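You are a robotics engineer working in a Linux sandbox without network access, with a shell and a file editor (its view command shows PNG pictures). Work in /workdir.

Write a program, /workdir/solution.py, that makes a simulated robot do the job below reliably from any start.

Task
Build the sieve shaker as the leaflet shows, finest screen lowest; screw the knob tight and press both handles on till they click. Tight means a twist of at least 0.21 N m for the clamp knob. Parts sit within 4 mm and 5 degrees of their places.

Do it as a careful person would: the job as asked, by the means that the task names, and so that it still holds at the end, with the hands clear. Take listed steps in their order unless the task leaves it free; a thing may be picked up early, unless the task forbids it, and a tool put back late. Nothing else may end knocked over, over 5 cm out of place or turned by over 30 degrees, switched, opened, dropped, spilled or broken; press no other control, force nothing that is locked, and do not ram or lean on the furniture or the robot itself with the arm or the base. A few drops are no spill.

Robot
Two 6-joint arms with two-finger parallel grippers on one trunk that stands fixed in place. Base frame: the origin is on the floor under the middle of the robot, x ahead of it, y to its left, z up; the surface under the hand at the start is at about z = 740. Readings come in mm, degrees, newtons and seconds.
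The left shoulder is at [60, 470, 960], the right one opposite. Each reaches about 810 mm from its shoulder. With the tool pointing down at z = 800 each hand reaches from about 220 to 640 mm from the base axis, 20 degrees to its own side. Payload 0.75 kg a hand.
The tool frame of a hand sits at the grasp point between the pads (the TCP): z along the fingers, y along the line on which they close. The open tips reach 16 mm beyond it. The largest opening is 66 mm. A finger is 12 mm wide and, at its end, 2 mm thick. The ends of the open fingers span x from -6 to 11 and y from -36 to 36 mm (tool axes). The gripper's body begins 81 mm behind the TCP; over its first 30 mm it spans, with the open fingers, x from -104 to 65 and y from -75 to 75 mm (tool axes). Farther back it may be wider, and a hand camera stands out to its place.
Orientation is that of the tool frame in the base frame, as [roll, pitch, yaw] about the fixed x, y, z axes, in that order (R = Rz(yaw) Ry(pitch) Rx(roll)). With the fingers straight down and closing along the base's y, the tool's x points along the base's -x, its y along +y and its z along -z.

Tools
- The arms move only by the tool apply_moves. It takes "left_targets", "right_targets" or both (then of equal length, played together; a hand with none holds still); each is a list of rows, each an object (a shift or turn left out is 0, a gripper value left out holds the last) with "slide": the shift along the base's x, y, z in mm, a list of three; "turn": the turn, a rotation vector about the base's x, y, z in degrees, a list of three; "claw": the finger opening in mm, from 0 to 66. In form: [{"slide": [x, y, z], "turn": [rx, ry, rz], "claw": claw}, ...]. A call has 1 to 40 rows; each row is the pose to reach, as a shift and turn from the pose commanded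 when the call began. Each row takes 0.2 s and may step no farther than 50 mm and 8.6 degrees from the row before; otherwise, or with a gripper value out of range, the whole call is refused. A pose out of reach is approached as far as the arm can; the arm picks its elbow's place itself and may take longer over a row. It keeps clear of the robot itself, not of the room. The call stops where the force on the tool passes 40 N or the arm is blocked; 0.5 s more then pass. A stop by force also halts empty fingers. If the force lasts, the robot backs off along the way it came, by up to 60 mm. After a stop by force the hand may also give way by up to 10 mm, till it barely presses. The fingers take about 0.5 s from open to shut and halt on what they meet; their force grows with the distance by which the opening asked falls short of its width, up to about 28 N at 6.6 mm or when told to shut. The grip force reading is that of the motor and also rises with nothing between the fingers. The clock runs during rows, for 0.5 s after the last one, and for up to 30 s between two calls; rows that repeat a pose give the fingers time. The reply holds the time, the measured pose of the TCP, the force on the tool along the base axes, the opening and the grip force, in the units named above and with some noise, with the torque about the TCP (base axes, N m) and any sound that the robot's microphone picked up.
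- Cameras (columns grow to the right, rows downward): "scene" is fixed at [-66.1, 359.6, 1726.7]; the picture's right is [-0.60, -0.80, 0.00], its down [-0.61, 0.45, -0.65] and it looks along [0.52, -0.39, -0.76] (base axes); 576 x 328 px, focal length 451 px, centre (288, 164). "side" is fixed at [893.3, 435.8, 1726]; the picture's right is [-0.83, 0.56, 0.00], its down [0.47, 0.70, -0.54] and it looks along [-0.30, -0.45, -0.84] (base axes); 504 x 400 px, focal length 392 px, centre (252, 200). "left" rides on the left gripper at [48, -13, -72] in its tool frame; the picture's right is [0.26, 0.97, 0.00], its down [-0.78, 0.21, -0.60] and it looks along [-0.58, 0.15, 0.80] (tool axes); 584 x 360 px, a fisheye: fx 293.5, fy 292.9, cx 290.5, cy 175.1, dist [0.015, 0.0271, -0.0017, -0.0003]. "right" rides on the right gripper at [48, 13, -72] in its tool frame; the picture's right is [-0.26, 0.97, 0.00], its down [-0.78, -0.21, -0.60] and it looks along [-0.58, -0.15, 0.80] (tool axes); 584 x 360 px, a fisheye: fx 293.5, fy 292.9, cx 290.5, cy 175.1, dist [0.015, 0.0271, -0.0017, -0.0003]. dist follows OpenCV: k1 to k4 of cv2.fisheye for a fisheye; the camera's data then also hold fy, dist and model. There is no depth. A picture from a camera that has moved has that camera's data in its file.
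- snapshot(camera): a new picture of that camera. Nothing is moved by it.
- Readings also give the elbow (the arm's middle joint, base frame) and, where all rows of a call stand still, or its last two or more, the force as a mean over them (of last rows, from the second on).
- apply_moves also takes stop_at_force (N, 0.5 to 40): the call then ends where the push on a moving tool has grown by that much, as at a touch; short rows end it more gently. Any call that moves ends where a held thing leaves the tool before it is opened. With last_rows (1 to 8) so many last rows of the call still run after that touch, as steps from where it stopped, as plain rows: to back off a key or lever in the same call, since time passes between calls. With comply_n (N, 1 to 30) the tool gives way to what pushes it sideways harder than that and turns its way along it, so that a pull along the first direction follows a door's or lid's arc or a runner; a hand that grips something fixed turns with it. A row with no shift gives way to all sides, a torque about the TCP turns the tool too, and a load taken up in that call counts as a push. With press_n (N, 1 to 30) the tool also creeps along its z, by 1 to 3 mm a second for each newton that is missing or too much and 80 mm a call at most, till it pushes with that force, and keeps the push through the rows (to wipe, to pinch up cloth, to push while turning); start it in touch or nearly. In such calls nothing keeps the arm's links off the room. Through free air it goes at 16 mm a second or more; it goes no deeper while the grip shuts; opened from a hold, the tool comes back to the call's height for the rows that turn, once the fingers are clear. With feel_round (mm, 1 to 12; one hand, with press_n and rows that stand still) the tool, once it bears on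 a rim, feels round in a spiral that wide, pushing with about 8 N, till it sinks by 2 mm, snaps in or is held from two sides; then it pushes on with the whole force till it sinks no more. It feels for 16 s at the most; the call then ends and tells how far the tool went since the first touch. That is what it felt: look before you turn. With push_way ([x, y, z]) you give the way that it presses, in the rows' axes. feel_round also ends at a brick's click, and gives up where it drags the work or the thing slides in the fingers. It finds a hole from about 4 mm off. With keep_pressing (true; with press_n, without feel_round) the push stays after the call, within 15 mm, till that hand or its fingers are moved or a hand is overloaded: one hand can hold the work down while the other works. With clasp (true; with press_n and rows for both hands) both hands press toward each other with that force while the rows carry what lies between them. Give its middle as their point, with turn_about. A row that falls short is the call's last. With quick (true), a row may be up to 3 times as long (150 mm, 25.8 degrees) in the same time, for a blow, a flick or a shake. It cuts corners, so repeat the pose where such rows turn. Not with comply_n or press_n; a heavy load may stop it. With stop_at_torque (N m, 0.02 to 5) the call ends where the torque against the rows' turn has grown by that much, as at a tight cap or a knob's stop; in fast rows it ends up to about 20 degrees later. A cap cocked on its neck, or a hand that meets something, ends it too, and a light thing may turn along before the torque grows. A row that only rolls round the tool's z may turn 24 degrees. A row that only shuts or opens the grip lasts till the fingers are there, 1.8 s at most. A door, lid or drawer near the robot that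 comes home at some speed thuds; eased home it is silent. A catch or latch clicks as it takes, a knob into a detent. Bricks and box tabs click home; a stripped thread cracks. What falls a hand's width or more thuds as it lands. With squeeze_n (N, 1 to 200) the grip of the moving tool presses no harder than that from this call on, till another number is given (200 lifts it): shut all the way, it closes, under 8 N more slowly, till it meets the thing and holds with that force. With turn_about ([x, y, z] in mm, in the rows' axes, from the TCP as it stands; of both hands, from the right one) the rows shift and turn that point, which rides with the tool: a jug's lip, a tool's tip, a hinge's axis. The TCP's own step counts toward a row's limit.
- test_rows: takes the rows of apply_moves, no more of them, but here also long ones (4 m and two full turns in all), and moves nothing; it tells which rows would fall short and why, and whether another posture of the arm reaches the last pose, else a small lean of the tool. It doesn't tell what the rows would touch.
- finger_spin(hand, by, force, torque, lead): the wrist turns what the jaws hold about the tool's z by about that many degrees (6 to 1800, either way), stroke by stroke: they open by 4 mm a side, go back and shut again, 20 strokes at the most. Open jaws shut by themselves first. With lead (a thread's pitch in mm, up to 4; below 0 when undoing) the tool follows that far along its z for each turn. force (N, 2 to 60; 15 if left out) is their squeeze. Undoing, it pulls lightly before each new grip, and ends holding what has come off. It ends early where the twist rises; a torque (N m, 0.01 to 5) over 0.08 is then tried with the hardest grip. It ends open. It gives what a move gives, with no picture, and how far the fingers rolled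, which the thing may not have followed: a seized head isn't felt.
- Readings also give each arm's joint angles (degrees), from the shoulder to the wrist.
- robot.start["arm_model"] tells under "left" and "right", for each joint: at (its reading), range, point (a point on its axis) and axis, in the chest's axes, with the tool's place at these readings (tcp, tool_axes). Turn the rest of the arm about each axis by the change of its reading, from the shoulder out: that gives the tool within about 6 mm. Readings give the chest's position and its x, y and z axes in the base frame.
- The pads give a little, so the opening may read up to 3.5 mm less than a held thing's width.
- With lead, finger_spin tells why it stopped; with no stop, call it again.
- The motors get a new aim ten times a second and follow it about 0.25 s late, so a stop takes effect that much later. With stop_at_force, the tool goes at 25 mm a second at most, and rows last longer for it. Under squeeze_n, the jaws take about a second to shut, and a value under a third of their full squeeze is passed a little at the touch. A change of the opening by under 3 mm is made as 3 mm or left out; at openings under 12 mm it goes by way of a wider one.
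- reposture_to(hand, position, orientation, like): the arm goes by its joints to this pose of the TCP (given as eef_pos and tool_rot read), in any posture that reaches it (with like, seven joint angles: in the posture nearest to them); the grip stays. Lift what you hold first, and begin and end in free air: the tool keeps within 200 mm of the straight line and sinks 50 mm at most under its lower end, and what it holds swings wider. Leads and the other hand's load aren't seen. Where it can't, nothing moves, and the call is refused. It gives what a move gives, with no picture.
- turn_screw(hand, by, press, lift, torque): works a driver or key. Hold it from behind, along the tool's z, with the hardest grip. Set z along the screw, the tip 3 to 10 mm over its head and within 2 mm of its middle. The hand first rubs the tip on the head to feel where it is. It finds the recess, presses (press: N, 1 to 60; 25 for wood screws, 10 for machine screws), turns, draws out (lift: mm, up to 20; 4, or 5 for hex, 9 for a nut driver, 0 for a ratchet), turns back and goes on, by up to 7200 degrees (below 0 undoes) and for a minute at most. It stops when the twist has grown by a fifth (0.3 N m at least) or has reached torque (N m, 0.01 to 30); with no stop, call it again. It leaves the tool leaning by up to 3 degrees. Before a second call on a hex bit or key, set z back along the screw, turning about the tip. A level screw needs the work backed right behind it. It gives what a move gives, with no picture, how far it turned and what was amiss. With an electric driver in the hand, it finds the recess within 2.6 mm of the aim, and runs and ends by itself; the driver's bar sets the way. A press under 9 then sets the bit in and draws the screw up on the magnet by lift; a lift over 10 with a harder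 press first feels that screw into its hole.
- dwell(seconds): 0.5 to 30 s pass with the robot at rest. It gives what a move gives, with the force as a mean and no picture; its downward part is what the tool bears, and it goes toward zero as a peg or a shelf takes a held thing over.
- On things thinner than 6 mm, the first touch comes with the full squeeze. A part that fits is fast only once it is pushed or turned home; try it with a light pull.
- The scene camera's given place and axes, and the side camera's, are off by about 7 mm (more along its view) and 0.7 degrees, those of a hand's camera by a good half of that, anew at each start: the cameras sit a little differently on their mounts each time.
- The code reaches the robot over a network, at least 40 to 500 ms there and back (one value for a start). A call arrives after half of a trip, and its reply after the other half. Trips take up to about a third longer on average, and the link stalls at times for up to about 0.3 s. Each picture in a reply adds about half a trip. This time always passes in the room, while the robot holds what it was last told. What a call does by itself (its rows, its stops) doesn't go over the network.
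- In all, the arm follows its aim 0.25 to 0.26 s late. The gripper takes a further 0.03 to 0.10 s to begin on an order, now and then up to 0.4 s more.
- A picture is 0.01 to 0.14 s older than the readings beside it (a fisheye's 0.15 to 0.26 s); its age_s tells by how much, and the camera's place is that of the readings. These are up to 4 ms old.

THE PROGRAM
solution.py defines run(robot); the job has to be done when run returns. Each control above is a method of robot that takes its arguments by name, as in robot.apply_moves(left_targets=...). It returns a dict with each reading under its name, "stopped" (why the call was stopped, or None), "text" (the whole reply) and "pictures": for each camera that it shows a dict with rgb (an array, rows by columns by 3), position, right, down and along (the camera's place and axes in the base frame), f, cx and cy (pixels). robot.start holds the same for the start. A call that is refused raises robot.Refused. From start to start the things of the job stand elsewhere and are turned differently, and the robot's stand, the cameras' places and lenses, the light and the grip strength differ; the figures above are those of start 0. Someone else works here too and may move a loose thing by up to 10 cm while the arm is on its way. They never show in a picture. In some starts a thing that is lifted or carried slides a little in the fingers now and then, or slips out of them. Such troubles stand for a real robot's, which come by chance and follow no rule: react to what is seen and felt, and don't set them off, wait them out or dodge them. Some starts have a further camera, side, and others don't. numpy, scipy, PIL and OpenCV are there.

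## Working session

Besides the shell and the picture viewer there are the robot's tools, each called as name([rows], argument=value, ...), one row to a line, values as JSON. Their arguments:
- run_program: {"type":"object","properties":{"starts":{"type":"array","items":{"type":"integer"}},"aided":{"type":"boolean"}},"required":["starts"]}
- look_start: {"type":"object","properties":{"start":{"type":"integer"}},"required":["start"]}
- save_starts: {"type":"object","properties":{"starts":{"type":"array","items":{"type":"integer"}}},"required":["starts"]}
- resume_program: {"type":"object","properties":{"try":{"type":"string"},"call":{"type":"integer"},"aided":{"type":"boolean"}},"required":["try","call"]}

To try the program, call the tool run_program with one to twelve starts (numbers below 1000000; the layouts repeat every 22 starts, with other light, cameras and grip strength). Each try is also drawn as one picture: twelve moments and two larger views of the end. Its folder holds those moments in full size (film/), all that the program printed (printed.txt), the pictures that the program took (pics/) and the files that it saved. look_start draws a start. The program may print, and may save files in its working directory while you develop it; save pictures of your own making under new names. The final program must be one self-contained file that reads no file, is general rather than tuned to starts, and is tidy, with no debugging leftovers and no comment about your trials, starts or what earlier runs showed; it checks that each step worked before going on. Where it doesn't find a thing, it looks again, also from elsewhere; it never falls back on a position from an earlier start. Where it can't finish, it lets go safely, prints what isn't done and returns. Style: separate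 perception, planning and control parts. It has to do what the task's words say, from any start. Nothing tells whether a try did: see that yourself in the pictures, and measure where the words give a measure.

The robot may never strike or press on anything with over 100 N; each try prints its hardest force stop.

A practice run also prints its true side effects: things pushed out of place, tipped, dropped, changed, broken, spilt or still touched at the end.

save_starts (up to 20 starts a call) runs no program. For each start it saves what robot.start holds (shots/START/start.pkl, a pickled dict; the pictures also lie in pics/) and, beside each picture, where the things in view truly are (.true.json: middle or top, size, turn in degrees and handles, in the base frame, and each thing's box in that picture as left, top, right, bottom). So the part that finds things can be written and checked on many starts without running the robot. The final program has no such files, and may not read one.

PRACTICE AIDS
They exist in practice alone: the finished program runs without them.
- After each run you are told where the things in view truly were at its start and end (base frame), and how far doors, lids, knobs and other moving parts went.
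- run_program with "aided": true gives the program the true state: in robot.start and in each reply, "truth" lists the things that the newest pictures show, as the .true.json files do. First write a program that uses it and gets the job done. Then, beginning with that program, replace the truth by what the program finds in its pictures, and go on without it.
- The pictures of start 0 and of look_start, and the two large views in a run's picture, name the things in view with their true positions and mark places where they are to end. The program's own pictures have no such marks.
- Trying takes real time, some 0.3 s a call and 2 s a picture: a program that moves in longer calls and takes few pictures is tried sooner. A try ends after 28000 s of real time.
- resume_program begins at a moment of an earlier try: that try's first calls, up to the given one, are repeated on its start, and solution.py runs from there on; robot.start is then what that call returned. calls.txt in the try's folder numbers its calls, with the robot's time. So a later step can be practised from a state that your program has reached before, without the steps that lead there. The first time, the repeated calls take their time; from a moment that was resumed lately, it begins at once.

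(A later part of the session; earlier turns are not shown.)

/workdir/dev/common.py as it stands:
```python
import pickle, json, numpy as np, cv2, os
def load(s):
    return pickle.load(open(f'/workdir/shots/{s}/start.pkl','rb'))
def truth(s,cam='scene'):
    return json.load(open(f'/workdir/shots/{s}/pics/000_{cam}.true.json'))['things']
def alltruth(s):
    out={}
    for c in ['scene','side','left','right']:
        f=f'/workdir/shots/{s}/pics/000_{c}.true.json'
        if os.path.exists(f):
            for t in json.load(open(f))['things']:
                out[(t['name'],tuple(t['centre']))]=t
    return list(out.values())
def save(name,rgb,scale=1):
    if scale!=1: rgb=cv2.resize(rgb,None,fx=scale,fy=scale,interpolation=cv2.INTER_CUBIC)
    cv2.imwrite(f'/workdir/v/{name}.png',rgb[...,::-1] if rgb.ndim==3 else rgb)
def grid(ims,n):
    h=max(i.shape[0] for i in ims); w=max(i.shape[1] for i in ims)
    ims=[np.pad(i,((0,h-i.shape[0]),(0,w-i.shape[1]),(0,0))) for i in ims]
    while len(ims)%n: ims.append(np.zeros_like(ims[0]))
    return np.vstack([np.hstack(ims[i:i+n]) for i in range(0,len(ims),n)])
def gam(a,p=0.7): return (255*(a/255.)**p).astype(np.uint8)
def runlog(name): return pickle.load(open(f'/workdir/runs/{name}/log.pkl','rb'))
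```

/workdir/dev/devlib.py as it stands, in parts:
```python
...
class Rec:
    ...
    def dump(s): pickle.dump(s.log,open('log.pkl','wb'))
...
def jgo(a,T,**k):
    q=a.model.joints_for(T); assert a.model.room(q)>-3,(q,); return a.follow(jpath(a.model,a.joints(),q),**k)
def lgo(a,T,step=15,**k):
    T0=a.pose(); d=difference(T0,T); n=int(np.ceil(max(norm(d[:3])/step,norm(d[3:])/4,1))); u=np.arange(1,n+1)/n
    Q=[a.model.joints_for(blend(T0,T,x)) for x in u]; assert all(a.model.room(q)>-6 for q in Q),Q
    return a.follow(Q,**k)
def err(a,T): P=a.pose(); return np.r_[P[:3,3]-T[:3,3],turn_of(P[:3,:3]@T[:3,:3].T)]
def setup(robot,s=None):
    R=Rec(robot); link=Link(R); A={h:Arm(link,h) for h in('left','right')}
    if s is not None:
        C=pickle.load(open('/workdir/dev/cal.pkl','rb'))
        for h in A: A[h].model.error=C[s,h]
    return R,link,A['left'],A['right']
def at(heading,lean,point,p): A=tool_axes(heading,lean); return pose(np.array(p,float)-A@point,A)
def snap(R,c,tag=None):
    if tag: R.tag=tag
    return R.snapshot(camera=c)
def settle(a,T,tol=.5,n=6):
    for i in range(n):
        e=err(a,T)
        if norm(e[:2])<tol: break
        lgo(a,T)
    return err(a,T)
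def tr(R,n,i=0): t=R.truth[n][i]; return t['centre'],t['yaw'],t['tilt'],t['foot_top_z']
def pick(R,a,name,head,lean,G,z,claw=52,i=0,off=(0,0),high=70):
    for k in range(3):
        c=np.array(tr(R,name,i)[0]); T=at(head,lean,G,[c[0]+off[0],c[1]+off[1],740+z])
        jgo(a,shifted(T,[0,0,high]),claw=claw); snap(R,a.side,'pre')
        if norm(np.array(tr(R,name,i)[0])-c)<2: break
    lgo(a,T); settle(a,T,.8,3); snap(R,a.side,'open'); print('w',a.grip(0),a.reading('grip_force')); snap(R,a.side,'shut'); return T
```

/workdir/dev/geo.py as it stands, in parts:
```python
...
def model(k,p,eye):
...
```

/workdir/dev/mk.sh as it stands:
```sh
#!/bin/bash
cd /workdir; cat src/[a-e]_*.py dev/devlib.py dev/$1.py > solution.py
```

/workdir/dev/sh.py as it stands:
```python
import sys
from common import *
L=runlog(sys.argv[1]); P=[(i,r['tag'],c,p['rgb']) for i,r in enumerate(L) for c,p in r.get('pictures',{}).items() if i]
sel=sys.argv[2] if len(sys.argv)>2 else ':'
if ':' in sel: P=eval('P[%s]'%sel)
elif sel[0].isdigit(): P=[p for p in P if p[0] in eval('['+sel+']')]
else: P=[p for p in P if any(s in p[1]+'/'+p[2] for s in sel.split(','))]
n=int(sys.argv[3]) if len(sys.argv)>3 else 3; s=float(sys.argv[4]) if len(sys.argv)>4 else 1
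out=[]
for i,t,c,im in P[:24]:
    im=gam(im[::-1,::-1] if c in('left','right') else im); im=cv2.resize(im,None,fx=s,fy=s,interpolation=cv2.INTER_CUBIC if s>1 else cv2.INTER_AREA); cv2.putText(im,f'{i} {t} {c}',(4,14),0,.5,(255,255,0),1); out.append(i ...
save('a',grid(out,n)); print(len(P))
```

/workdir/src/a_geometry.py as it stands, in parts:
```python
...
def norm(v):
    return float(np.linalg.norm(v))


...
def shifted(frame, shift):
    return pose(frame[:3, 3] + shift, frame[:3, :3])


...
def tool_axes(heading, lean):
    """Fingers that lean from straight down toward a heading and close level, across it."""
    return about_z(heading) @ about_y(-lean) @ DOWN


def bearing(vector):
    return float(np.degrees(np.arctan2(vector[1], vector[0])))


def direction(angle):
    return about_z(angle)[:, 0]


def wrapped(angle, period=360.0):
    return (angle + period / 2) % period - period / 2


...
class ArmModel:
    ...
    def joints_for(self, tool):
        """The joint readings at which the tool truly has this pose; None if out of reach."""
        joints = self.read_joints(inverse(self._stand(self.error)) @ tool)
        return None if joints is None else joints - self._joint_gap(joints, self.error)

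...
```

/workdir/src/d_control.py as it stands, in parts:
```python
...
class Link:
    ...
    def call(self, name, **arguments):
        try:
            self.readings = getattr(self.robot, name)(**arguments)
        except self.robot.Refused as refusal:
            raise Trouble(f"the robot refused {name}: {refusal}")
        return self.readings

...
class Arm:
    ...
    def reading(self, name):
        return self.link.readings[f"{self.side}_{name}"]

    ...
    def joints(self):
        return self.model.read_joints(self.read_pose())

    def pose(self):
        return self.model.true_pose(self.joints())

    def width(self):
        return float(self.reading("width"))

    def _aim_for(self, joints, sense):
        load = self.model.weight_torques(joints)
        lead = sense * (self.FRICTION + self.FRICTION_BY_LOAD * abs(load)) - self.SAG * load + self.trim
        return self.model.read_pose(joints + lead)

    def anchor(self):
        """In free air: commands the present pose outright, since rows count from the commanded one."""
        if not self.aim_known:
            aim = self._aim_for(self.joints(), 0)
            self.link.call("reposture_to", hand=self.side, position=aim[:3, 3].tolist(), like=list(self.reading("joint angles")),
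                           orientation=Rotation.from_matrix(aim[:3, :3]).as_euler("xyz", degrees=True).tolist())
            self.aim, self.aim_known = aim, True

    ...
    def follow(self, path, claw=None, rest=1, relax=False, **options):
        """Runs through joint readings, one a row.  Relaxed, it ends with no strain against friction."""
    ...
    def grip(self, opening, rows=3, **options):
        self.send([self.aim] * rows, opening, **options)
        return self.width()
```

View /workdir/v/a.png

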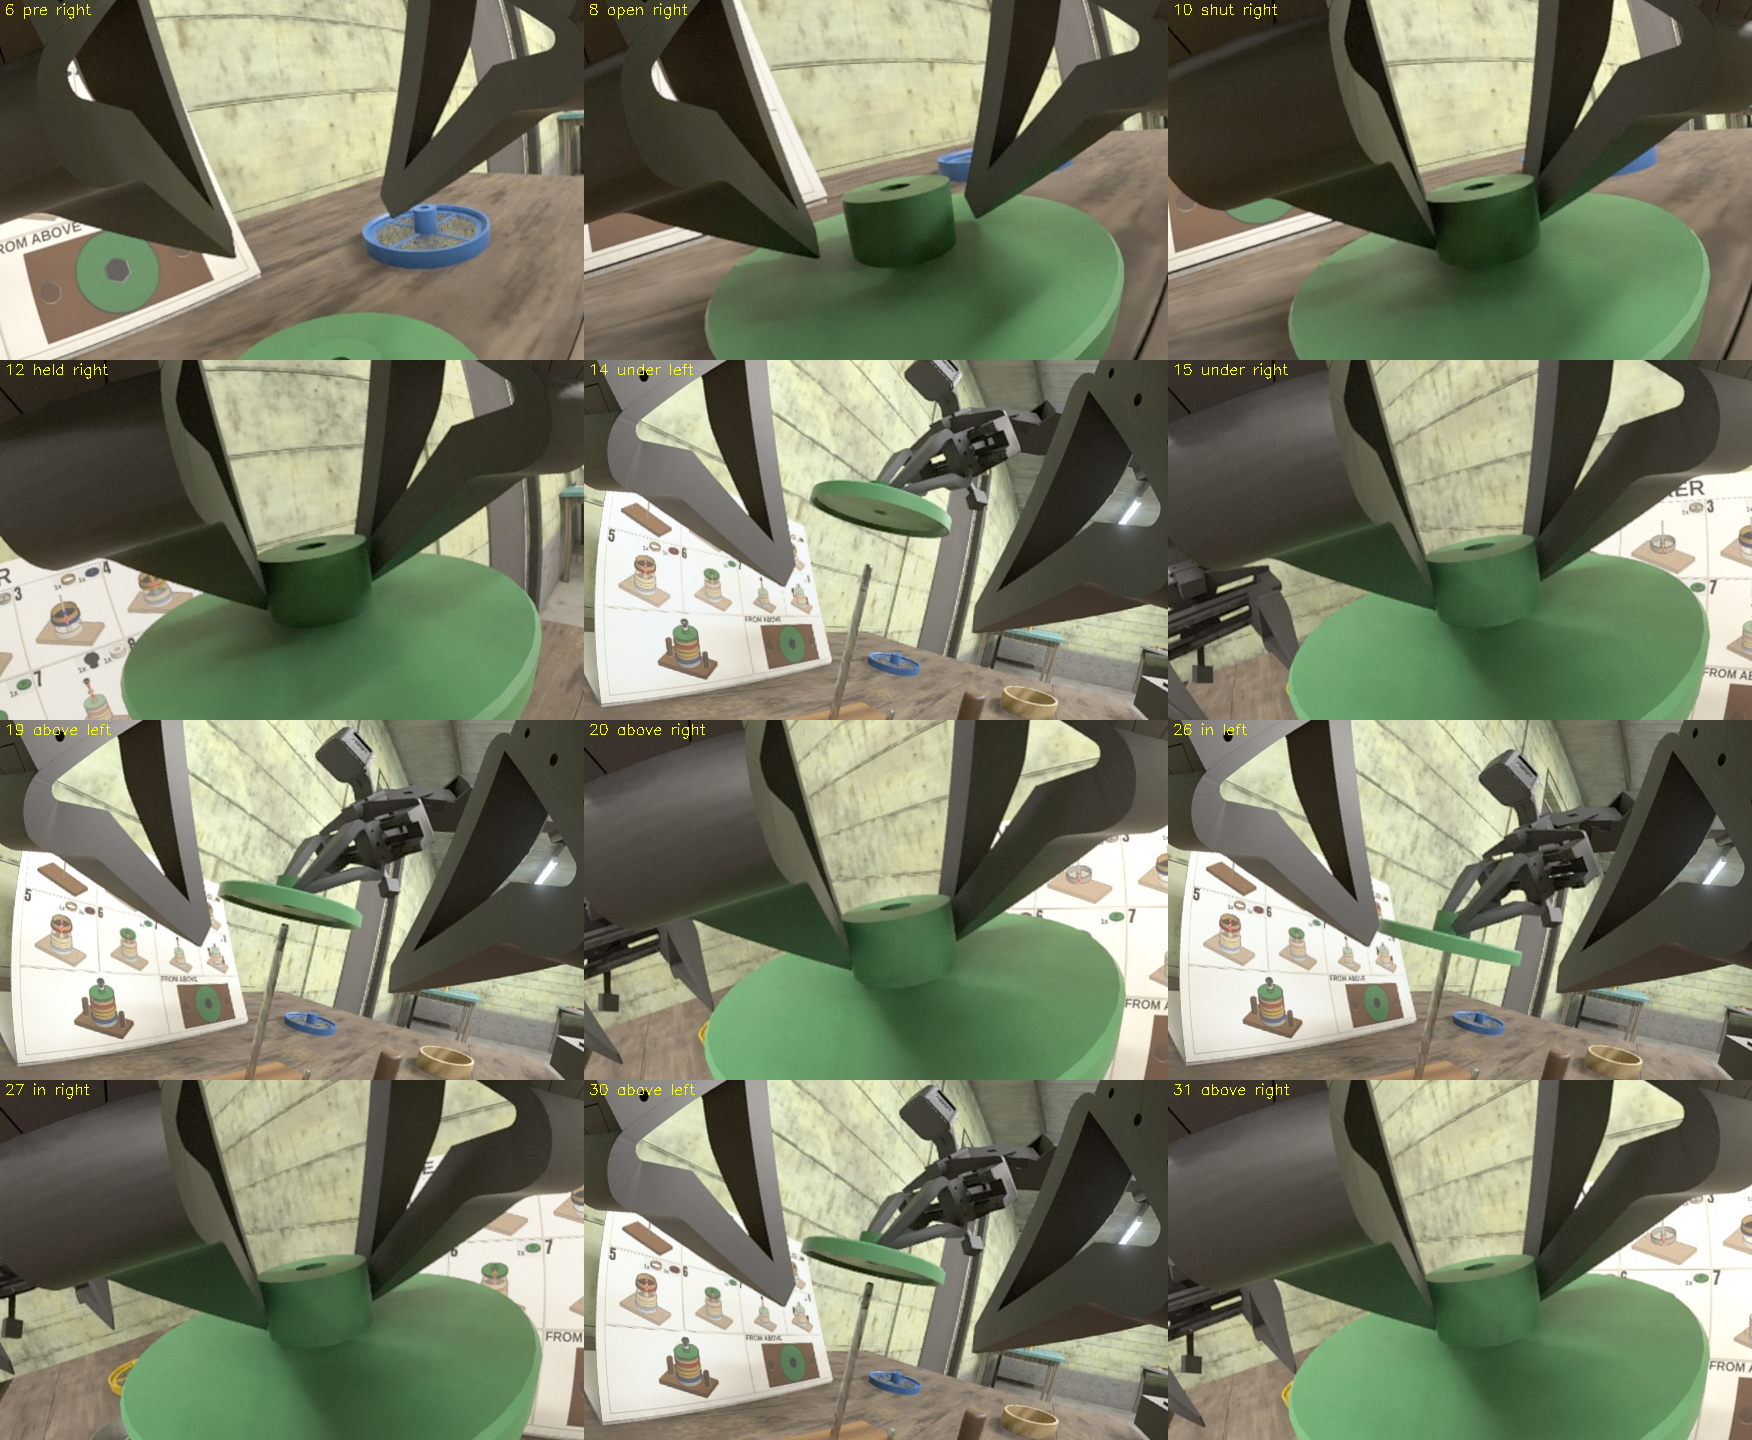

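```bash
cd /workdir/dev; cat >> devlib.py <<'EOF'
def wiggle(a,T,z0,z1,rad=2.,n=24,per=6):
    P=[shifted(T,[*(rad*min(1,(k+1)/(n-3))*(k<n-1)*direction(360*k/per)[:2]),z0+(z1-z0)*(k+1)/n]) for k in range(n)]
    a.follow([a.model.joints_for(p) for p in P]); return err(a,P[-1])
def near(R,name,p): return min(range(len(R.truth[name])),key=lambda i:norm(np.array(R.truth[name][i]['centre'][:2])-p[:2]))
EOF
cat > x4.py <<'EOF'
def run(robot):
    R,link,l,r=setup(robot,0)
    try:
        l.anchor(); r.anchor()
        jgo(l,pose((400,150,1020),tool_axes(-40,20)))
        jgo(l,pose((480,20,900),tool_axes(-65,45)))
        G=np.array([4,0,5.])
        T=pick(R,r,'wooden handle',50,45,G,52,i=near(R,'wooden handle',np.array([486,-274])),high=50)
        lgo(r,shifted(T,[0,0,70])); snap(R,'right','held')
        c,yaw=tr(R,'shaker base')[:2]; peg=np.array([c[0],c[1],779.])+100*direction(yaw); print(peg)
        T=at(60,45,G,peg+[0,0,52]); jgo(r,shifted(T,[0,0,12])); print(settle(r,shifted(T,[0,0,6]))); snap(R,'left','peg'); snap(R,'right')
        R.tag='wig'; print('wig',wiggle(r,T,2,-7)); snap(R,'left','pegin'); snap(R,'right'); print(R.truth['wooden handle'])
        for z in(-12,-18,-24,-32,-42,-55,-70):
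            R.tag='press%d'%z; lgo(r,shifted(T,[0,0,z]),step=4); print(z,err(r,T),r.reading('force'),r.width())
        snap(R,'left','pressed'); snap(R,'right'); print(R.truth['wooden handle'])
        P=r.pose(); lgo(r,shifted(P,[0,0,1]),relax=True); r.grip(55); lgo(r,shifted(P,[0,0,60])); snap(R,'left','free'); print(R.truth['wooden handle'])
        G=np.array([4,0,7.])
        jgo(r,at(10,45,G,[520,-330,900]));snap(R,'right')
        T=pick(R,r,'shaker cover',-20,45,G,21)
        lgo(r,shifted(T,[0,0,225])); c=tr(R,'shaker base')[0]; rod=np.array([c[0],c[1],934.6])
        T=at(62,45,G,rod+[1.5,0,21-7.5]); jgo(r,shifted(T,[0,0,25])); print(settle(r,shifted(T,[0,0,4])))
        R.tag='wig'; print('wig',wiggle(r,T,1,-7,2.5)); lgo(r,shifted(T,[0,0,-15]),step=4); e=err(r,shifted(T,[0,0,-15])); print(e)
        T=shifted(T,[-1.5,0,0])
        if e[2]<4:
            lgo(r,shifted(T,[0,0,-60]),step=10); print(err(r,shifted(T,[0,0,-60]))); snap(R,'left','low'); R.tag='release'; r.grip(55); snap(R,'left','fell'); print(tr(R,'shaker cover'))
            lgo(r,shifted(T,[-30,-50,-20]))
    finally: R.dump()
EOF
./mk.sh x4
```

```text
(no output)
```

run_program(starts=[0], aided=true)

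```text
start 0: the program crashed; ended at 46 s after 33 calls; force stops 0; side effects: none; picture: runs/010_start0/film.png
truly, at the start (base frame, mm): shaker base middle [570.0, -106.0, 837.0], turned -95.0 degrees; catch pan middle [485.0, 127.0, 755.0], turned -57.0 degrees; fine screen middle [716.0, -507.0, 755.0], turned -94.0 degrees; wooden hoop middle [736.0, 308.0, 755.0], turned -90.0 degrees; medium screen middle [530.0, 342.0, 755.0], turned -95.0 degrees; wooden hoop middle [412.0, -500.0, 755.0], turned -95.0 degrees; coarse screen middle [357.0, -231.0, 755.0], turned -98.0 degrees; wooden hoop middle [643.0, 171.0, 755.0], turned -102.0 degrees; shaker cover middle [631.0, -335.0, 754.0], turned -93.0 degrees; thick washer middle [427.0, -44.0, 745.0], turned -98.0 degrees; clamp knob middle [429.0, -125.0, 754.0], turned -78.0 degrees; wooden handle middle [405.0, 17.0, 776.0], turned -69.0 degrees; wooden handle middle [486.0, -274.0, 776.0], turned -79.0 degrees
truly, at the end (base frame, mm): shaker base middle [571.0, -106.0, 837.0], turned -94.0 degrees; catch pan middle [485.0, 127.0, 755.0], turned -57.0 degrees; fine screen middle [716.0, -507.0, 755.0], turned -94.0 degrees; wooden hoop middle [736.0, 308.0, 755.0], turned -90.0 degrees; medium screen middle [530.0, 342.0, 755.0], turned -95.0 degrees; wooden hoop middle [412.0, -500.0, 755.0], turned -95.0 degrees; coarse screen middle [357.0, -231.0, 755.0], turned -98.0 degrees; wooden hoop middle [643.0, 171.0, 755.0], turned -102.0 degrees; shaker cover middle [631.0, -335.0, 754.0], turned -93.0 degrees; thick washer middle [427.0, -44.0, 745.0], turned -98.0 degrees; clamp knob middle [429.0, -125.0, 754.0], turned -78.0 degrees; wooden handle middle [405.0, 17.0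, 776.0], turned -69.0 degrees; wooden handle middle [564.0, -206.0, 796.0], turned -72.0 degrees; shaker leaflet middle [844.0, -143.0, 873.0], turned -81.0 degrees
09 -0.19  0.07]
[{'name': 'wooden handle', 'centre': [485.0, -274.0, 846.0], 'size': [29.0, 29.0, 72.0], 'yaw': -79.0, 'tilt': 0, 'foot_top_z': [810.0, 882.0]}, {'name': 'wooden handle', 'centre': [405.0, 17.0, 776.0], 'size': [29.0, 29.0, 72.0], 'yaw': -69.0, 'tilt': 0, 'foot_top_z': [740.0, 812.0]}, {'name': 'wooden handle', 'centre': [561.0, -206.0, 808.0], 'size': [29.0, 29.0, 72.0], 'yaw': -69.0, 'tilt': 1, 'foot_top_z': [771.0, 844.0]}]
-12 [ -0.34  -0.24 -12.18  -0.05   0.03  -0.02] [-6.9, -3.9, 2.6] 27.0
-18 [  0.07   0.12 -17.62   0.06  -0.12   0.01] [-5.0, -2.3, 3.7] 26.8
-24 [  1.38   1.54 -18.35   0.79  -0.13  -0.44] [-10.0, -3.5, 9.1] 26.8
-32 [  3.09   2.16 -19.69   1.24  -0.48  -0.52] [-12.7, -5.3, 16.2] 26.8
  # 25 press-42 heard: snap
-42 [  3.52   2.72 -27.5    1.28  -0.59  -0.4 ] [-7.5, -3.5, 15.5] 26.1
-55 [  6.03   6.26 -42.04   1.09  -1.57  -0.06] [-0.8, 0.0, 9.3] 23.4
-70 [  7.04   7.53 -47.79   1.48  -1.89  -0.15] [-5.6, -0.8, 18.1] 22.1
[{'name': 'wooden handle', 'centre': [485.0, -274.0, 846.0], 'size': [29.0, 29.0, 72.0], 'yaw': -79.0, 'tilt': 0, 'foot_top_z': [810.0, 882.0]}, {'name': 'wooden handle', 'centre': [405.0, 17.0, 776.0], 'size': [29.0, 29.0, 72.0], 'yaw': -69.0, 'tilt': 0, 'foot_top_z': [740.0, 812.0]}, {'name': 'wooden handle', 'centre': [564.0, -206.0, 796.0], 'size': [29.0, 29.0, 72.0], 'yaw': -72.0, 'tilt': 0, 'foot_top_z': [760.0, 832.0]}]
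[{'name': 'wooden handle', 'centre': [485.0, -274.0, 846.0], 'size': [29.0, 29.0, 72.0], 'yaw': -79.0, 'tilt': 0, 'foot_top_z': [810.0, 882.0]}, {'name': 'wooden handle', 'centre': [405.0, 17.0, 776.0], 'size': [29.0, 29.0, 72.0], 'yaw': -69.0, 'tilt': 0, 'foot_top_z': [740.0, 812.0]}, {'name': 'wooden handle', 'centre': [564.0, -206.0, 796.0], 'size': [29.0, 29.0, 72.0], 'yaw': -72.0, 'tilt': 0, 'foot_top_z': [760.0, 832.0]}]
Traceback (most recent call last):
  File "solution.py", line 380, in run
    jgo(r,at(10,45,G,[520,-330,900]));snap(R,'right')
    ~~~^^^^^^^^^^^^^^^^^^^^^^^^^^^^^^
  File "solution.py", line 330, in jgo
    q=a.model.joints_for(T); assert a.model.room(q)>-3,(q,); return a.follow(jpath(a.model,a.joints(),q),**k)
                                    ^^^^^^^^^^^^^^^^^^
AssertionError: (array([ 20.15,   8.96, 122.21, -58.62,   6.16,  64.71]),)
```

```bash
cd /workdir/dev; head -c 1200 ../runs/010_start0/printed.txt; python3 sh.py 010_start0 1:13 3
```

```text
w 27.0 28.0
[ 561.28 -205.62  779.  ]
[-0.47  0.16  0.07  0.35  0.32 -0.39]
wig [-0.58 -0.51 -0.46 -0.09 -0.19  0.07]
[{'name': 'wooden handle', 'centre': [485.0, -274.0, 846.0], 'size': [29.0, 29.0, 72.0], 'yaw': -79.0, 'tilt': 0, 'foot_top_z': [810.0, 882.0]}, {'name': 'wooden handle', 'centre': [405.0, 17.0, 776.0], 'size': [29.0, 29.0, 72.0], 'yaw': -69.0, 'tilt': 0, 'foot_top_z': [740.0, 812.0]}, {'name': 'wooden handle', 'centre': [561.0, -206.0, 808.0], 'size': [29.0, 29.0, 72.0], 'yaw': -69.0, 'tilt': 1, 'foot_top_z': [771.0, 844.0]}]
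-12 [ -0.34  -0.24 -12.18  -0.05   0.03  -0.02] [-6.9, -3.9, 2.6] 27.0
-18 [  0.07   0.12 -17.62   0.06  -0.12   0.01] [-5.0, -2.3, 3.7] 26.8
-24 [  1.38   1.54 -18.35   0.79  -0.13  -0.44] [-10.0, -3.5, 9.1] 26.8
-32 [  3.09   2.16 -19.69   1.24  -0.48  -0.52] [-12.7, -5.3, 16.2] 26.8
  # 25 press-42 heard: snap
-42 [  3.52   2.72 -27.5    1.28  -0.59  -0.4 ] [-7.5, -3.5, 15.5] 26.1
-55 [  6.03   6.26 -42.04   1.09  -1.57  -0.06] [-0.8, 0.0, 9.3] 23.4
-70 [  7.04   7.53 -47.79   1.48  -1.89  -0.15] [-5.6, -0.8, 18.1] 22.1
[{'name': 'wooden handle', 'centre': [485.0, -274.0, 846.0], 'size': [29.0, 29.0, 72.0], 'yaw': -79.0, 'tilt': 0, 'foot_to10
```

View /workdir/v/a.png

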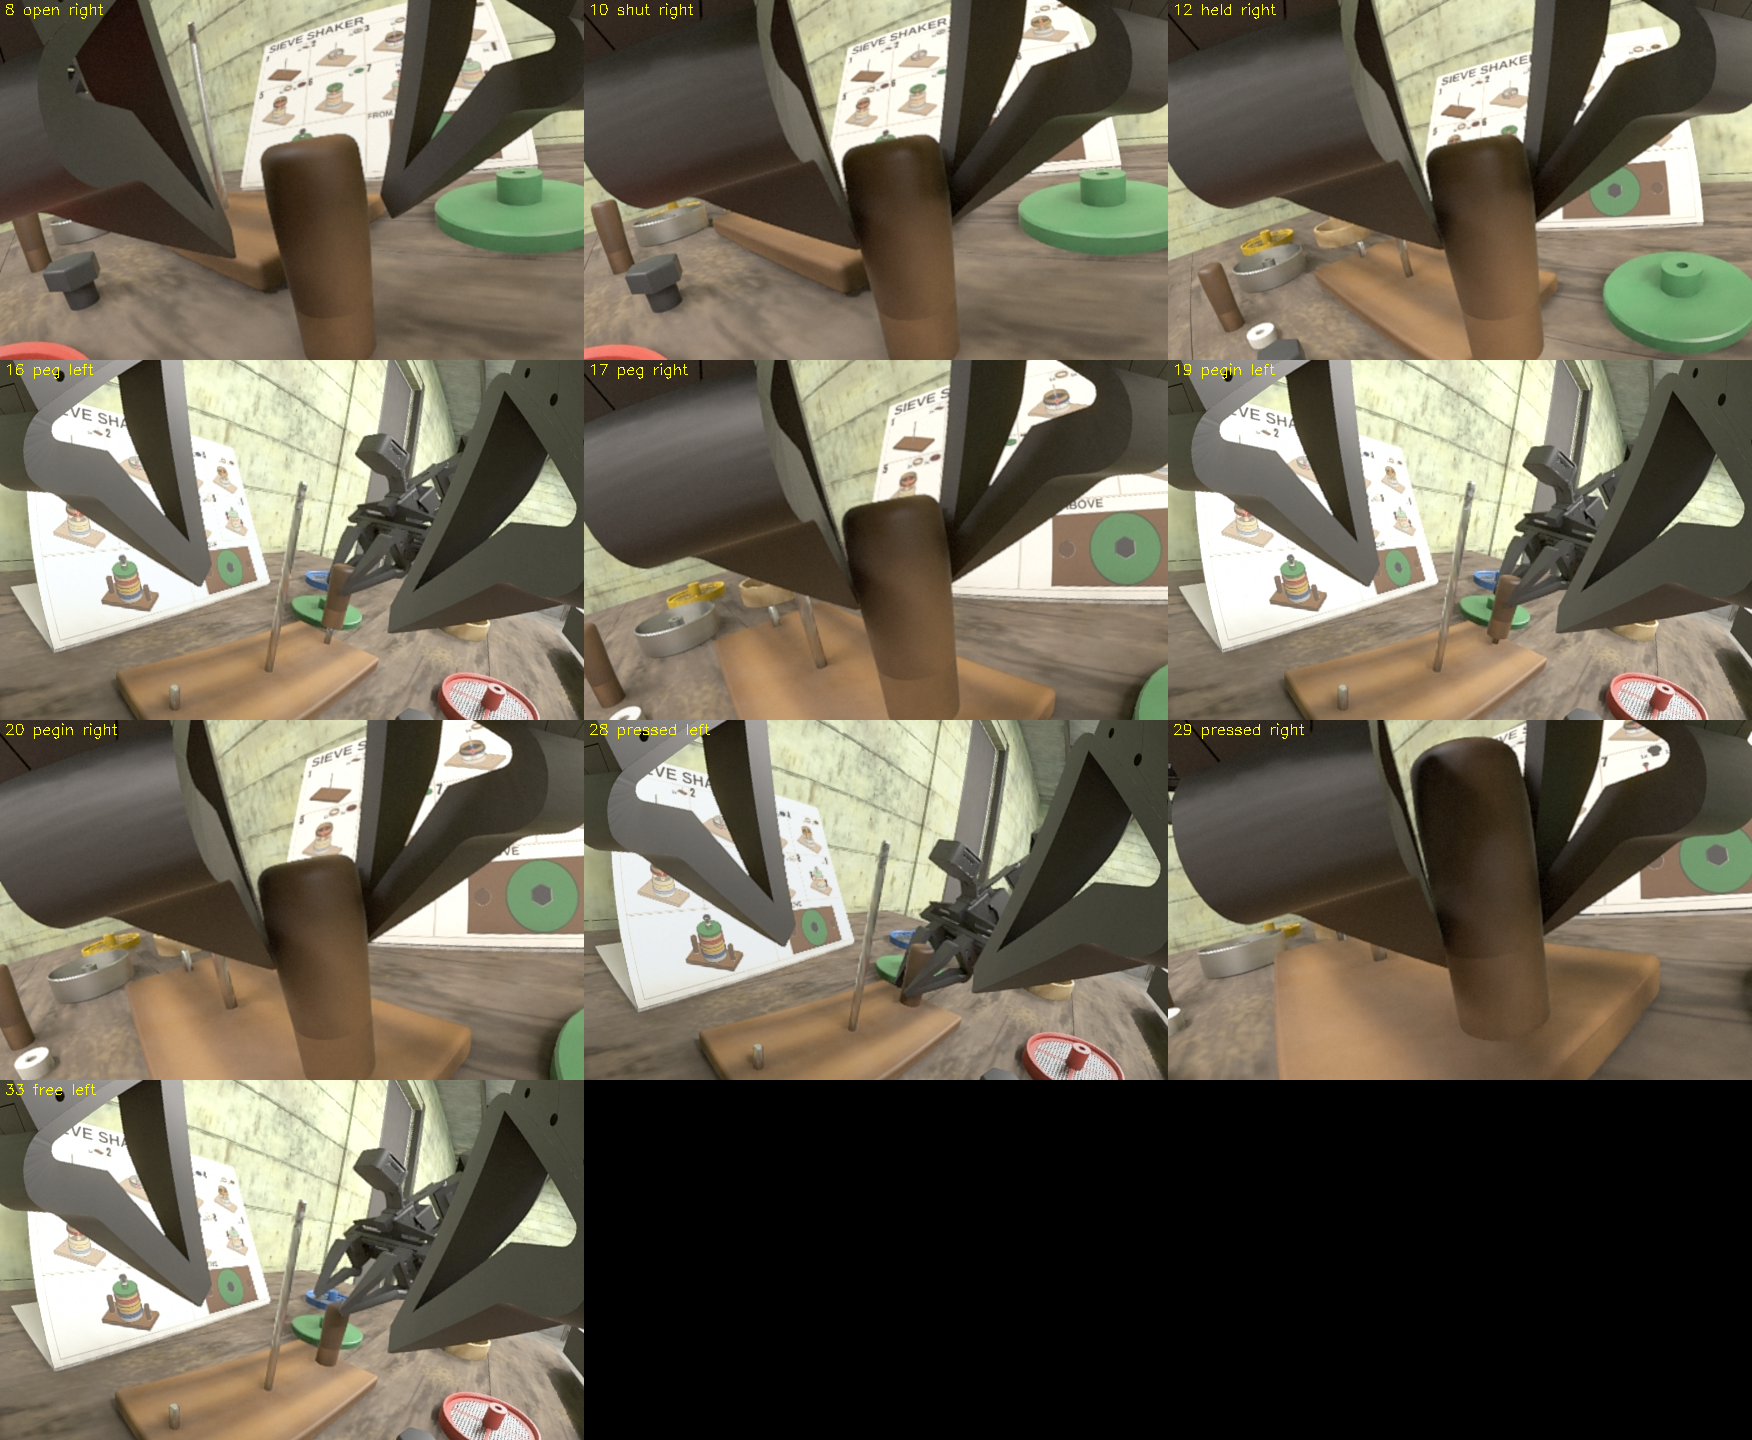

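```bash
cd /workdir/dev; cat >> devlib.py <<'EOF'
def look(R,a,p,head=None,lean=10,back=120,z=1000):
    head=bearing(np.array(p[:2])-a.model.shoulder[:2]) if head is None else head
    jgo(a,pose(np.r_[p[:2],z]-back*direction(head),tool_axes(head,lean))); snap(R,a.side,'look')
EOF
cat > x4.py <<'EOF'
def run(robot):
    R,link,l,r=setup(robot,0)
    try:
        l.anchor(); r.anchor()
        G=np.array([4,0,7.])
        lgo(r,shifted(r.pose(),[-40,-60,100]))
        look(R,r,[600,-340])
        T=pick(R,r,'shaker cover',-20,45,G,21)
        lgo(r,shifted(T,[0,0,225])); c=tr(R,'shaker base')[0]; rod=np.array([c[0],c[1],934.6])
        T=at(62,45,G,rod+[1.5,0,21-7.5]); jgo(r,shifted(T,[0,0,25])); print(settle(r,shifted(T,[0,0,4])))
        R.tag='wig'; print('wig',wiggle(r,T,1,-7,2.5)); lgo(r,shifted(T,[0,0,-15]),step=4); e=err(r,shifted(T,[0,0,-15])); print(e)
        T=shifted(T,[-1.5,0,0])
        if e[2]<4:
            lgo(r,shifted(T,[0,0,-60]),step=10); print(err(r,shifted(T,[0,0,-60]))); snap(R,'left','low'); R.tag='release'; r.grip(55); snap(R,'left','fell'); print(tr(R,'shaker cover'))
            lgo(r,shifted(T,[-30,-50,-20]))
        else: return
        c=np.array(tr(R,'wooden handle',near(R,'wooden handle',np.array([564,-206])))[0])
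        T=at(65,40,G,[c[0],c[1],785]); jgo(r,shifted(T,[-20,-40,80])); lgo(r,T); r.grip(0); R.tag='drag'
        for k in range(1,5):
            T2=at(65-20*k,40,G,[c[0],c[1]-70*k,785]); lgo(r,T2,step=12); print(err(r,T2),r.reading('force')); snap(R,'left'); print(tr(R,'shaker base'))
        r.grip(55); lgo(r,shifted(T2,[-30,0,100]))
        look(R,r,[430,-125],back=60)
    finally: R.dump()
EOF
./mk.sh x4
```

```text
(no output)
```

resume_program(try="010_start0", call=33, aided=true)

```text
start 0: the program ran to its end; ended at 82 s after 20 calls; force stops 0; side effects: sv lid is still touched; picture: runs/011_start0/film.png
truly, at the start (base frame, mm): shaker base middle [570.0, -106.0, 837.0], turned -95.0 degrees; catch pan middle [485.0, 127.0, 755.0], turned -57.0 degrees; fine screen middle [716.0, -507.0, 755.0], turned -94.0 degrees; wooden hoop middle [736.0, 308.0, 755.0], turned -90.0 degrees; medium screen middle [530.0, 342.0, 755.0], turned -95.0 degrees; wooden hoop middle [412.0, -500.0, 755.0], turned -95.0 degrees; coarse screen middle [357.0, -231.0, 755.0], turned -98.0 degrees; wooden hoop middle [643.0, 171.0, 755.0], turned -102.0 degrees; shaker cover middle [631.0, -335.0, 754.0], turned -93.0 degrees; thick washer middle [427.0, -44.0, 745.0], turned -98.0 degrees; clamp knob middle [429.0, -125.0, 754.0], turned -78.0 degrees; wooden handle middle [405.0, 17.0, 776.0], turned -69.0 degrees; wooden handle middle [486.0, -274.0, 776.0], turned -79.0 degrees
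truly, at the end (base frame, mm): shaker base middle [571.0, -89.0, 837.0], turned -93.0 degrees; catch pan middle [485.0, 127.0, 755.0], turned -57.0 degrees; fine screen middle [716.0, -507.0, 755.0], turned -94.0 degrees; wooden hoop middle [736.0, 308.0, 755.0], turned -90.0 degrees; medium screen middle [530.0, 342.0, 755.0], turned -95.0 degrees; wooden hoop middle [412.0, -500.0, 755.0], turned -95.0 degrees; coarse screen middle [357.0, -231.0, 755.0], turned -98.0 degrees; wooden hoop middle [643.0, 171.0, 755.0], turned -102.0 degrees; shaker cover middle [576.0, -104.0, 943.0], turned -7.0 degrees; thick washer middle [427.0, -44.0, 745.0], turned -98.0 degrees; clamp knob middle [429.0, -125.0, 754.0], turned -78.0 degrees; wooden handle middle [405.0, 17.0, 776.0], turned -69.0 degrees; wooden handle middle [567.0, -189.0, 796.0], turned -70.0 degrees; shaker leaflet middle [844.0, -143.0, 873.0], turned -81.0 degrees
w 28.9 28.4
[-0.27 -0.18 -0.78  0.29  0.23 -0.37]
wig [ 1.34  0.82 10.42  0.86 -0.5  -0.58]
[ 3.01  1.69 18.09  1.75 -1.08 -0.8 ]
```

```bash
cd /workdir/dev; python3 -c "
from common import *
L=runlog('011_start0')
for i,r in enumerate(L):
    b=[t['centre'] for t in r.get('truth',[]) if 'base' in t['name']]
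    print(i,r['call'],r['tag'],r.get('t'),r.get('right_eef_pos'),r.get('right_force'),b)
"
```

```text
0 start  46.3 [567.3, -204.6, 847.5] [-0.1, 1.0, -5.2] [[571.0, -106.0, 837.0]]
1 reposture_to  47.1 [567.5, -204.5, 847.9] [0.1, 0.1, -6.0] [[571.0, -106.0, 837.0]]
2 reposture_to  47.9 [568.0, -204.4, 848.3] [1.8, 0.1, -0.6] [[571.0, -106.0, 837.0]]
3 apply_moves  50.4 [528.5, -262.7, 949.9] [9.2, 2.9, -2.1] [[571.0, -106.0, 837.0]]
4 apply_moves  53.6 [483.7, -366.5, 1001.5] [0.6, 0.4, -5.2] [[571.0, -106.0, 837.0]]
5 snapshot look None None None [[571.0, -106.0, 837.0]]
6 apply_moves look 58.1 [623.5, -328.5, 840.3] [-6.7, -2.4, 2.6] [[571.0, -106.0, 837.0]]
7 snapshot pre None None None [[571.0, -106.0, 837.0]]
8 apply_moves pre 59.9 [620.9, -328.6, 767.9] [-7.7, -1.6, 4.2] [[571.0, -106.0, 837.0]]
9 apply_moves pre 60.8 [621.2, -328.6, 767.4] [-7.6, -2.9, 5.2] [[571.0, -106.0, 837.0]]
10 snapshot open None None None [[571.0, -106.0, 837.0]]
11 apply_moves open 62.3 [621.6, -328.1, 767.8] [-7.4, -2.8, 4.3] [[571.0, -106.0, 837.0]]
12 snapshot shut None None None [[571.0, -106.0, 837.0]]
13 apply_moves shut 66.1 [625.2, -328.9, 992.2] [0.6, -0.4, -6.0] [[571.0, -106.0, 837.0]]
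14 apply_moves shut 71.0 [572.0, -108.9, 983.9] [-4.6, -2.4, 0.4] [[571.0, -89.0, 837.0]]
15 apply_moves shut 72.1 [570.2, -108.7, 963.3] [2.5, 1.5, 3.7] [[571.0, -89.0, 837.0]]
16 apply_moves shut 73.1 [570.1, -109.0, 962.2] [-11.7, -5.4, -1.6] [[571.0, -89.0, 837.0]]
17 apply_moves shut 74.0 [571.9, -109.3, 964.2] [3.3, 1.0, -0.5] [[571.0, -89.0, 837.0]]
18 apply_moves shut 75.0 [571.0, -109.4, 962.1] [-3.1, -2.0, 3.2] [[571.0, -89.0, 837.0]]
19 apply_moves wig 80.6 [572.6, -108.6, 962.3] [-11.1, -5.4, 4.7] [[571.0, -89.0, 837.0]]
20 apply_moves wig 82.3 [574.3, -108.0, 961.9] [-0.1, -1.8, 12.8] [[571.0, -89.0, 837.0]]
```

View /workdir/runs/011_start0/film.png

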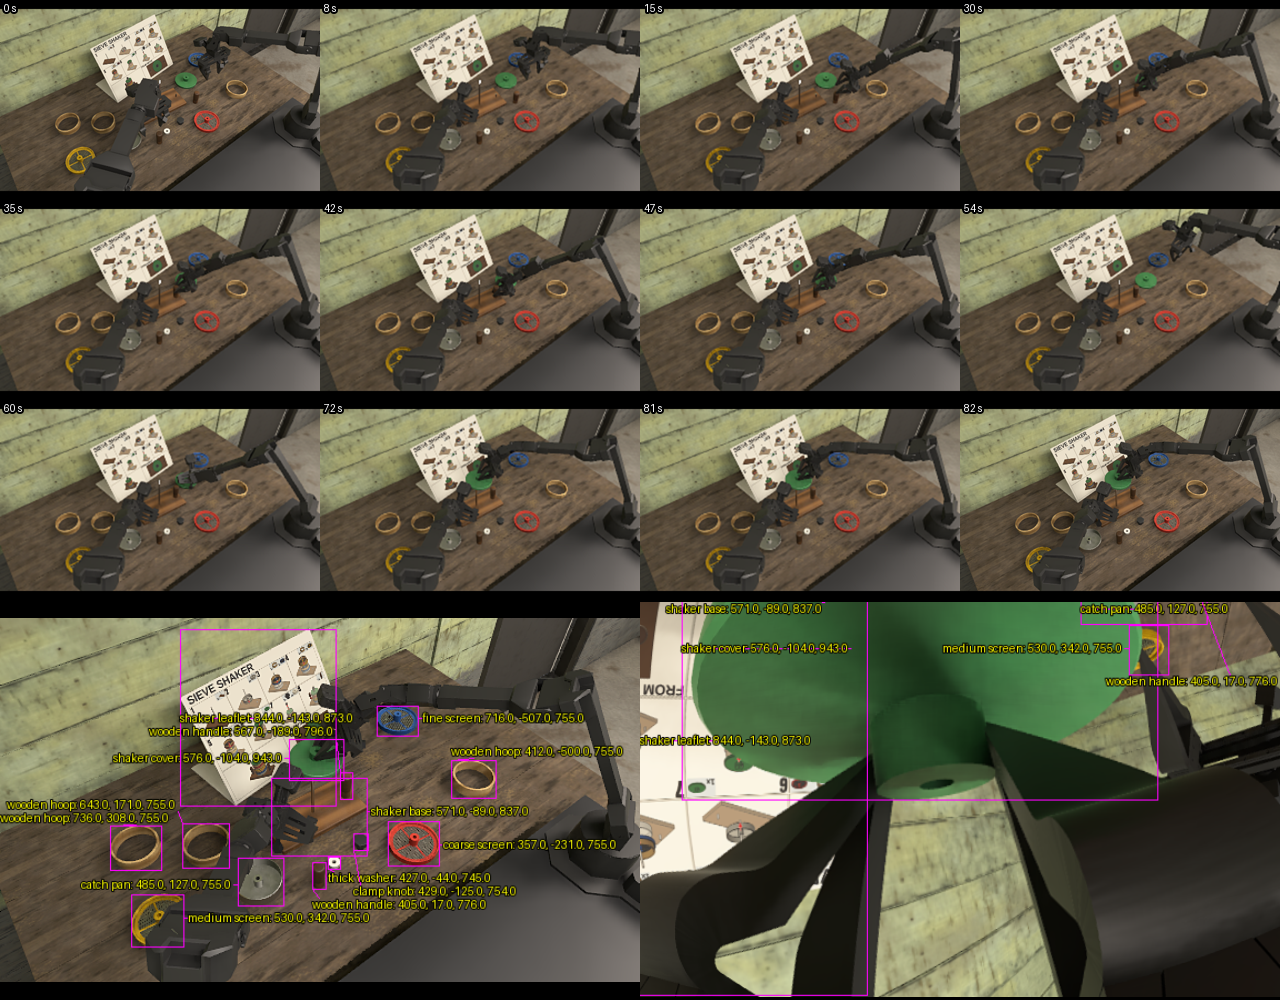

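```bash
cd /workdir/dev; python3 -c "
from common import *
L=runlog('011_start0')
print([np.round(r['slide']).tolist() for r in L[14]['args']['right_targets']])
"
python3 - <<'EOF'
s=open('x4.py').read()
a=s.index("        lgo(r,shifted(r.pose(),[-40"); b=s.index("        T=at(62,45,G,rod+[1.5")
s=s[:a]+"        lgo(r,shifted(r.pose(),[0,0,40])); snap(R,'left'); c=tr(R,'shaker base')[0]; rod=np.array([c[0],c[1],934.6])\n"+s[b:]
s=s.replace("jgo(r,shifted(T,[0,0,25])); print","jgo(r,shifted(T,[0,0,65])); lgo(r,shifted(T,[0,0,4])); print")
open('x4.py','w').write(s)
EOF
./mk.sh x4
```

```text
[[-3.0, 18.0, -26.0], [-7.0, 34.0, -33.0], [-12.0, 51.0, -39.0], [-16.0, 69.0, -44.0], [-20.0, 85.0, -46.0], [-24.0, 101.0, -48.0], [-28.0, 117.0, -49.0], [-32.0, 131.0, -48.0], [-35.0, 144.0, -47.0], [-38.0, 156.0, -45.0], [-41.0, 167.0, -43.0], [-43.0, 176.0, -41.0], [-45.0, 185.0, -39.0], [-47.0, 192.0, -36.0], [-48.0, 198.0, -34.0], [-49.0, 204.0, -32.0], [-50.0, 209.0, -30.0], [-51.0, 214.0, -28.0], [-52.0, 218.0, -26.0], [-53.0, 222.0, -24.0], [-53.0, 222.0, -24.0]]
```

resume_program(try="011_start0", call=46, aided=true)

```text
start 0: the program crashed; ended at 95 s after 18 calls; force stops 0; side effects: sv grip1 is still touched; picture: runs/012_start0/film.png
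truly, at the start (base frame, mm): shaker base middle [570.0, -106.0, 837.0], turned -95.0 degrees; catch pan middle [485.0, 127.0, 755.0], turned -57.0 degrees; fine screen middle [716.0, -507.0, 755.0], turned -94.0 degrees; wooden hoop middle [736.0, 308.0, 755.0], turned -90.0 degrees; medium screen middle [530.0, 342.0, 755.0], turned -95.0 degrees; wooden hoop middle [412.0, -500.0, 755.0], turned -95.0 degrees; coarse screen middle [357.0, -231.0, 755.0], turned -98.0 degrees; wooden hoop middle [643.0, 171.0, 755.0], turned -102.0 degrees; shaker cover middle [631.0, -335.0, 754.0], turned -93.0 degrees; thick washer middle [427.0, -44.0, 745.0], turned -98.0 degrees; clamp knob middle [429.0, -125.0, 754.0], turned -78.0 degrees; wooden handle middle [405.0, 17.0, 776.0], turned -69.0 degrees; wooden handle middle [486.0, -274.0, 776.0], turned -79.0 degrees
truly, at the end (base frame, mm): shaker base middle [575.0, -157.0, 837.0], turned -100.0 degrees; catch pan middle [485.0, 127.0, 755.0], turned -57.0 degrees; fine screen middle [716.0, -507.0, 755.0], turned -94.0 degrees; wooden hoop middle [736.0, 308.0, 755.0], turned -90.0 degrees; medium screen middle [530.0, 342.0, 755.0], turned -95.0 degrees; wooden hoop middle [412.0, -500.0, 755.0], turned -95.0 degrees; coarse screen middle [357.0, -231.0, 755.0], turned -98.0 degrees; wooden hoop middle [643.0, 171.0, 755.0], turned -102.0 degrees; shaker cover middle [575.0, -156.0, 774.0], turned -13.0 degrees; thick washer middle [427.0, -44.0, 745.0], turned -98.0 degrees; clamp knob middle [429.0, -125.0, 754.0], turned -78.0 degrees; wooden handle middle [405.0, 17.0, 776.0], turned -69.0 degrees; wooden handle middle [557.0, -255.0, 796.0], turned -83.0 degrees; shaker leaflet middle [844.0, -143.0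, 873.0], turned -81.0 degrees
[-0.17  0.01 -0.18  0.13 -0.14  0.11]
wig [-1.14 -0.17 -2.16 -0.09  0.22 -0.05]
[-0.19 -0.08  0.54  0.08  0.    0.24]
[ 0.4   0.18 -0.1  -0.05 -0.2   0.02]
  # 11 release heard: thud
([572.0, -106.0, 774.0], -8.0, 0, [760.0, 789.0])
[-7.56 19.17  1.06  0.01 -0.34  2.68] [7.7, 6.8, -4.3]
([575.0, -157.0, 837.0], -100.0, 0, [740.0, 935.0])
Traceback (most recent call last):
  File "solution.py", line 382, in run
    T2=at(65-20*k,40,G,[c[0],c[1]-70*k,785]); lgo(r,T2,step=12); print(err(r,T2),r.reading('force')); snap(R,'left'); print(tr(R,'shaker base'))
                                              ~~~^^^^^^^^^^^^^^
  File "solution.py", line 333, in lgo
    Q=[a.model.joints_for(blend(T0,T,x)) for x in u]; assert all(a.model.room(q)>-6 for q in Q),Q
                                                             ~~~^^^^^^^^^^^^^^^^^^^^^^^^^^^^^^^
AssertionError: [array([  15.39,   33.97,  105.58,   77.81,   16.3 , -101.41]), array([  14.64,   33.38,  106.84,   80.57,   14.87, -102.61]), array([  13.89,   32.84,  108.  ,   83.51,   13.49, -103.99]), array([  13.15,   32.35,  109.06,   86.68,   12.15, -105.57]), array([  12.4 ,   31.9 ,  110.02,   90.11,   10.85, -107.41]), array([  11.66,   31.5 ,  110.89,   93.88,    9.59, -109.56]), array([  10.92,   31.15,  111.66,   98.06,    8.38, -112.12]), array([  10.18,   30.84,  112.34,  102.79,    7.21, -115.21])]
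```

```bash
cd /workdir/dev; tail -3 ../runs/012_start0/calls.txt; cat > x4.py <<'EOF'
def run(robot):
    R,link,l,r=setup(robot,0)
    try:
        G=np.array([4,0,7.]); r.aim=r._aim_for(r.joints(),0)
        P=r.pose(); c=P[:3,3]+P[:3,:3]@G
        for k in range(1,5):
            T2=at(50,35,G,[c[0]-5*k,c[1]-55*k,785]); lgo(r,T2,step=12); print(err(r,T2),r.reading('force'),tr(R,'shaker base'))
        lgo(r,r.pose(),relax=True); r.grip(55); lgo(r,shifted(r.pose(),[-30,-30,100])); r.anchor()
        jgo(r,pose((430,-400,1020),tool_axes(20,10)))
        look(R,r,[430,-125],back=60)
        G=np.array([4,0,7.]); yaw=tr(R,'clamp knob')[1]; head=45+wrapped(yaw+90-45,60); print(head)
        T=pick(R,r,'clamp knob',head,0,G,22,high=60)
        lgo(r,shifted(T,[0,0,240])); snap(R,'right','held'); print(tr(R,'clamp knob'),r.pose()[:3,3]+r.pose()[:3,:3]@G)
        c=tr(R,'shaker base')[0]; rod=np.array([c[0],c[1],934.6])
        T=at(20,0,G,rod+[0,0,22]); jgo(r,shifted(T,[0,0,45])); snap(R,'right','over'); lgo(r,shifted(T,[0,0,5])); print(settle(r,shifted(T,[0,0,5]))); snap(R,'right','above')
        R.tag='wig'; print('wig',wiggle(r,T,1,-6,1.5)); snap(R,'right','in'); print(tr(R,'clamp knob'),tr(R,'shaker base'),r.reading('force'))
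        for k in range(2):
            t=time.time(); link.call('finger_spin',hand='right',by=360,lead=1.25,torque=.25); print(link.readings['t'],time.time()-t,err(r,T),r.width()); snap(R,'right','spun'); print(tr(R,'clamp knob'),tr(R,'shaker base'))
    finally: R.dump()
EOF
./mk.sh x4
```

```text
62 93.3 s apply_moves
63 95.3 s apply_moves
64 95.3 s snapshot
```

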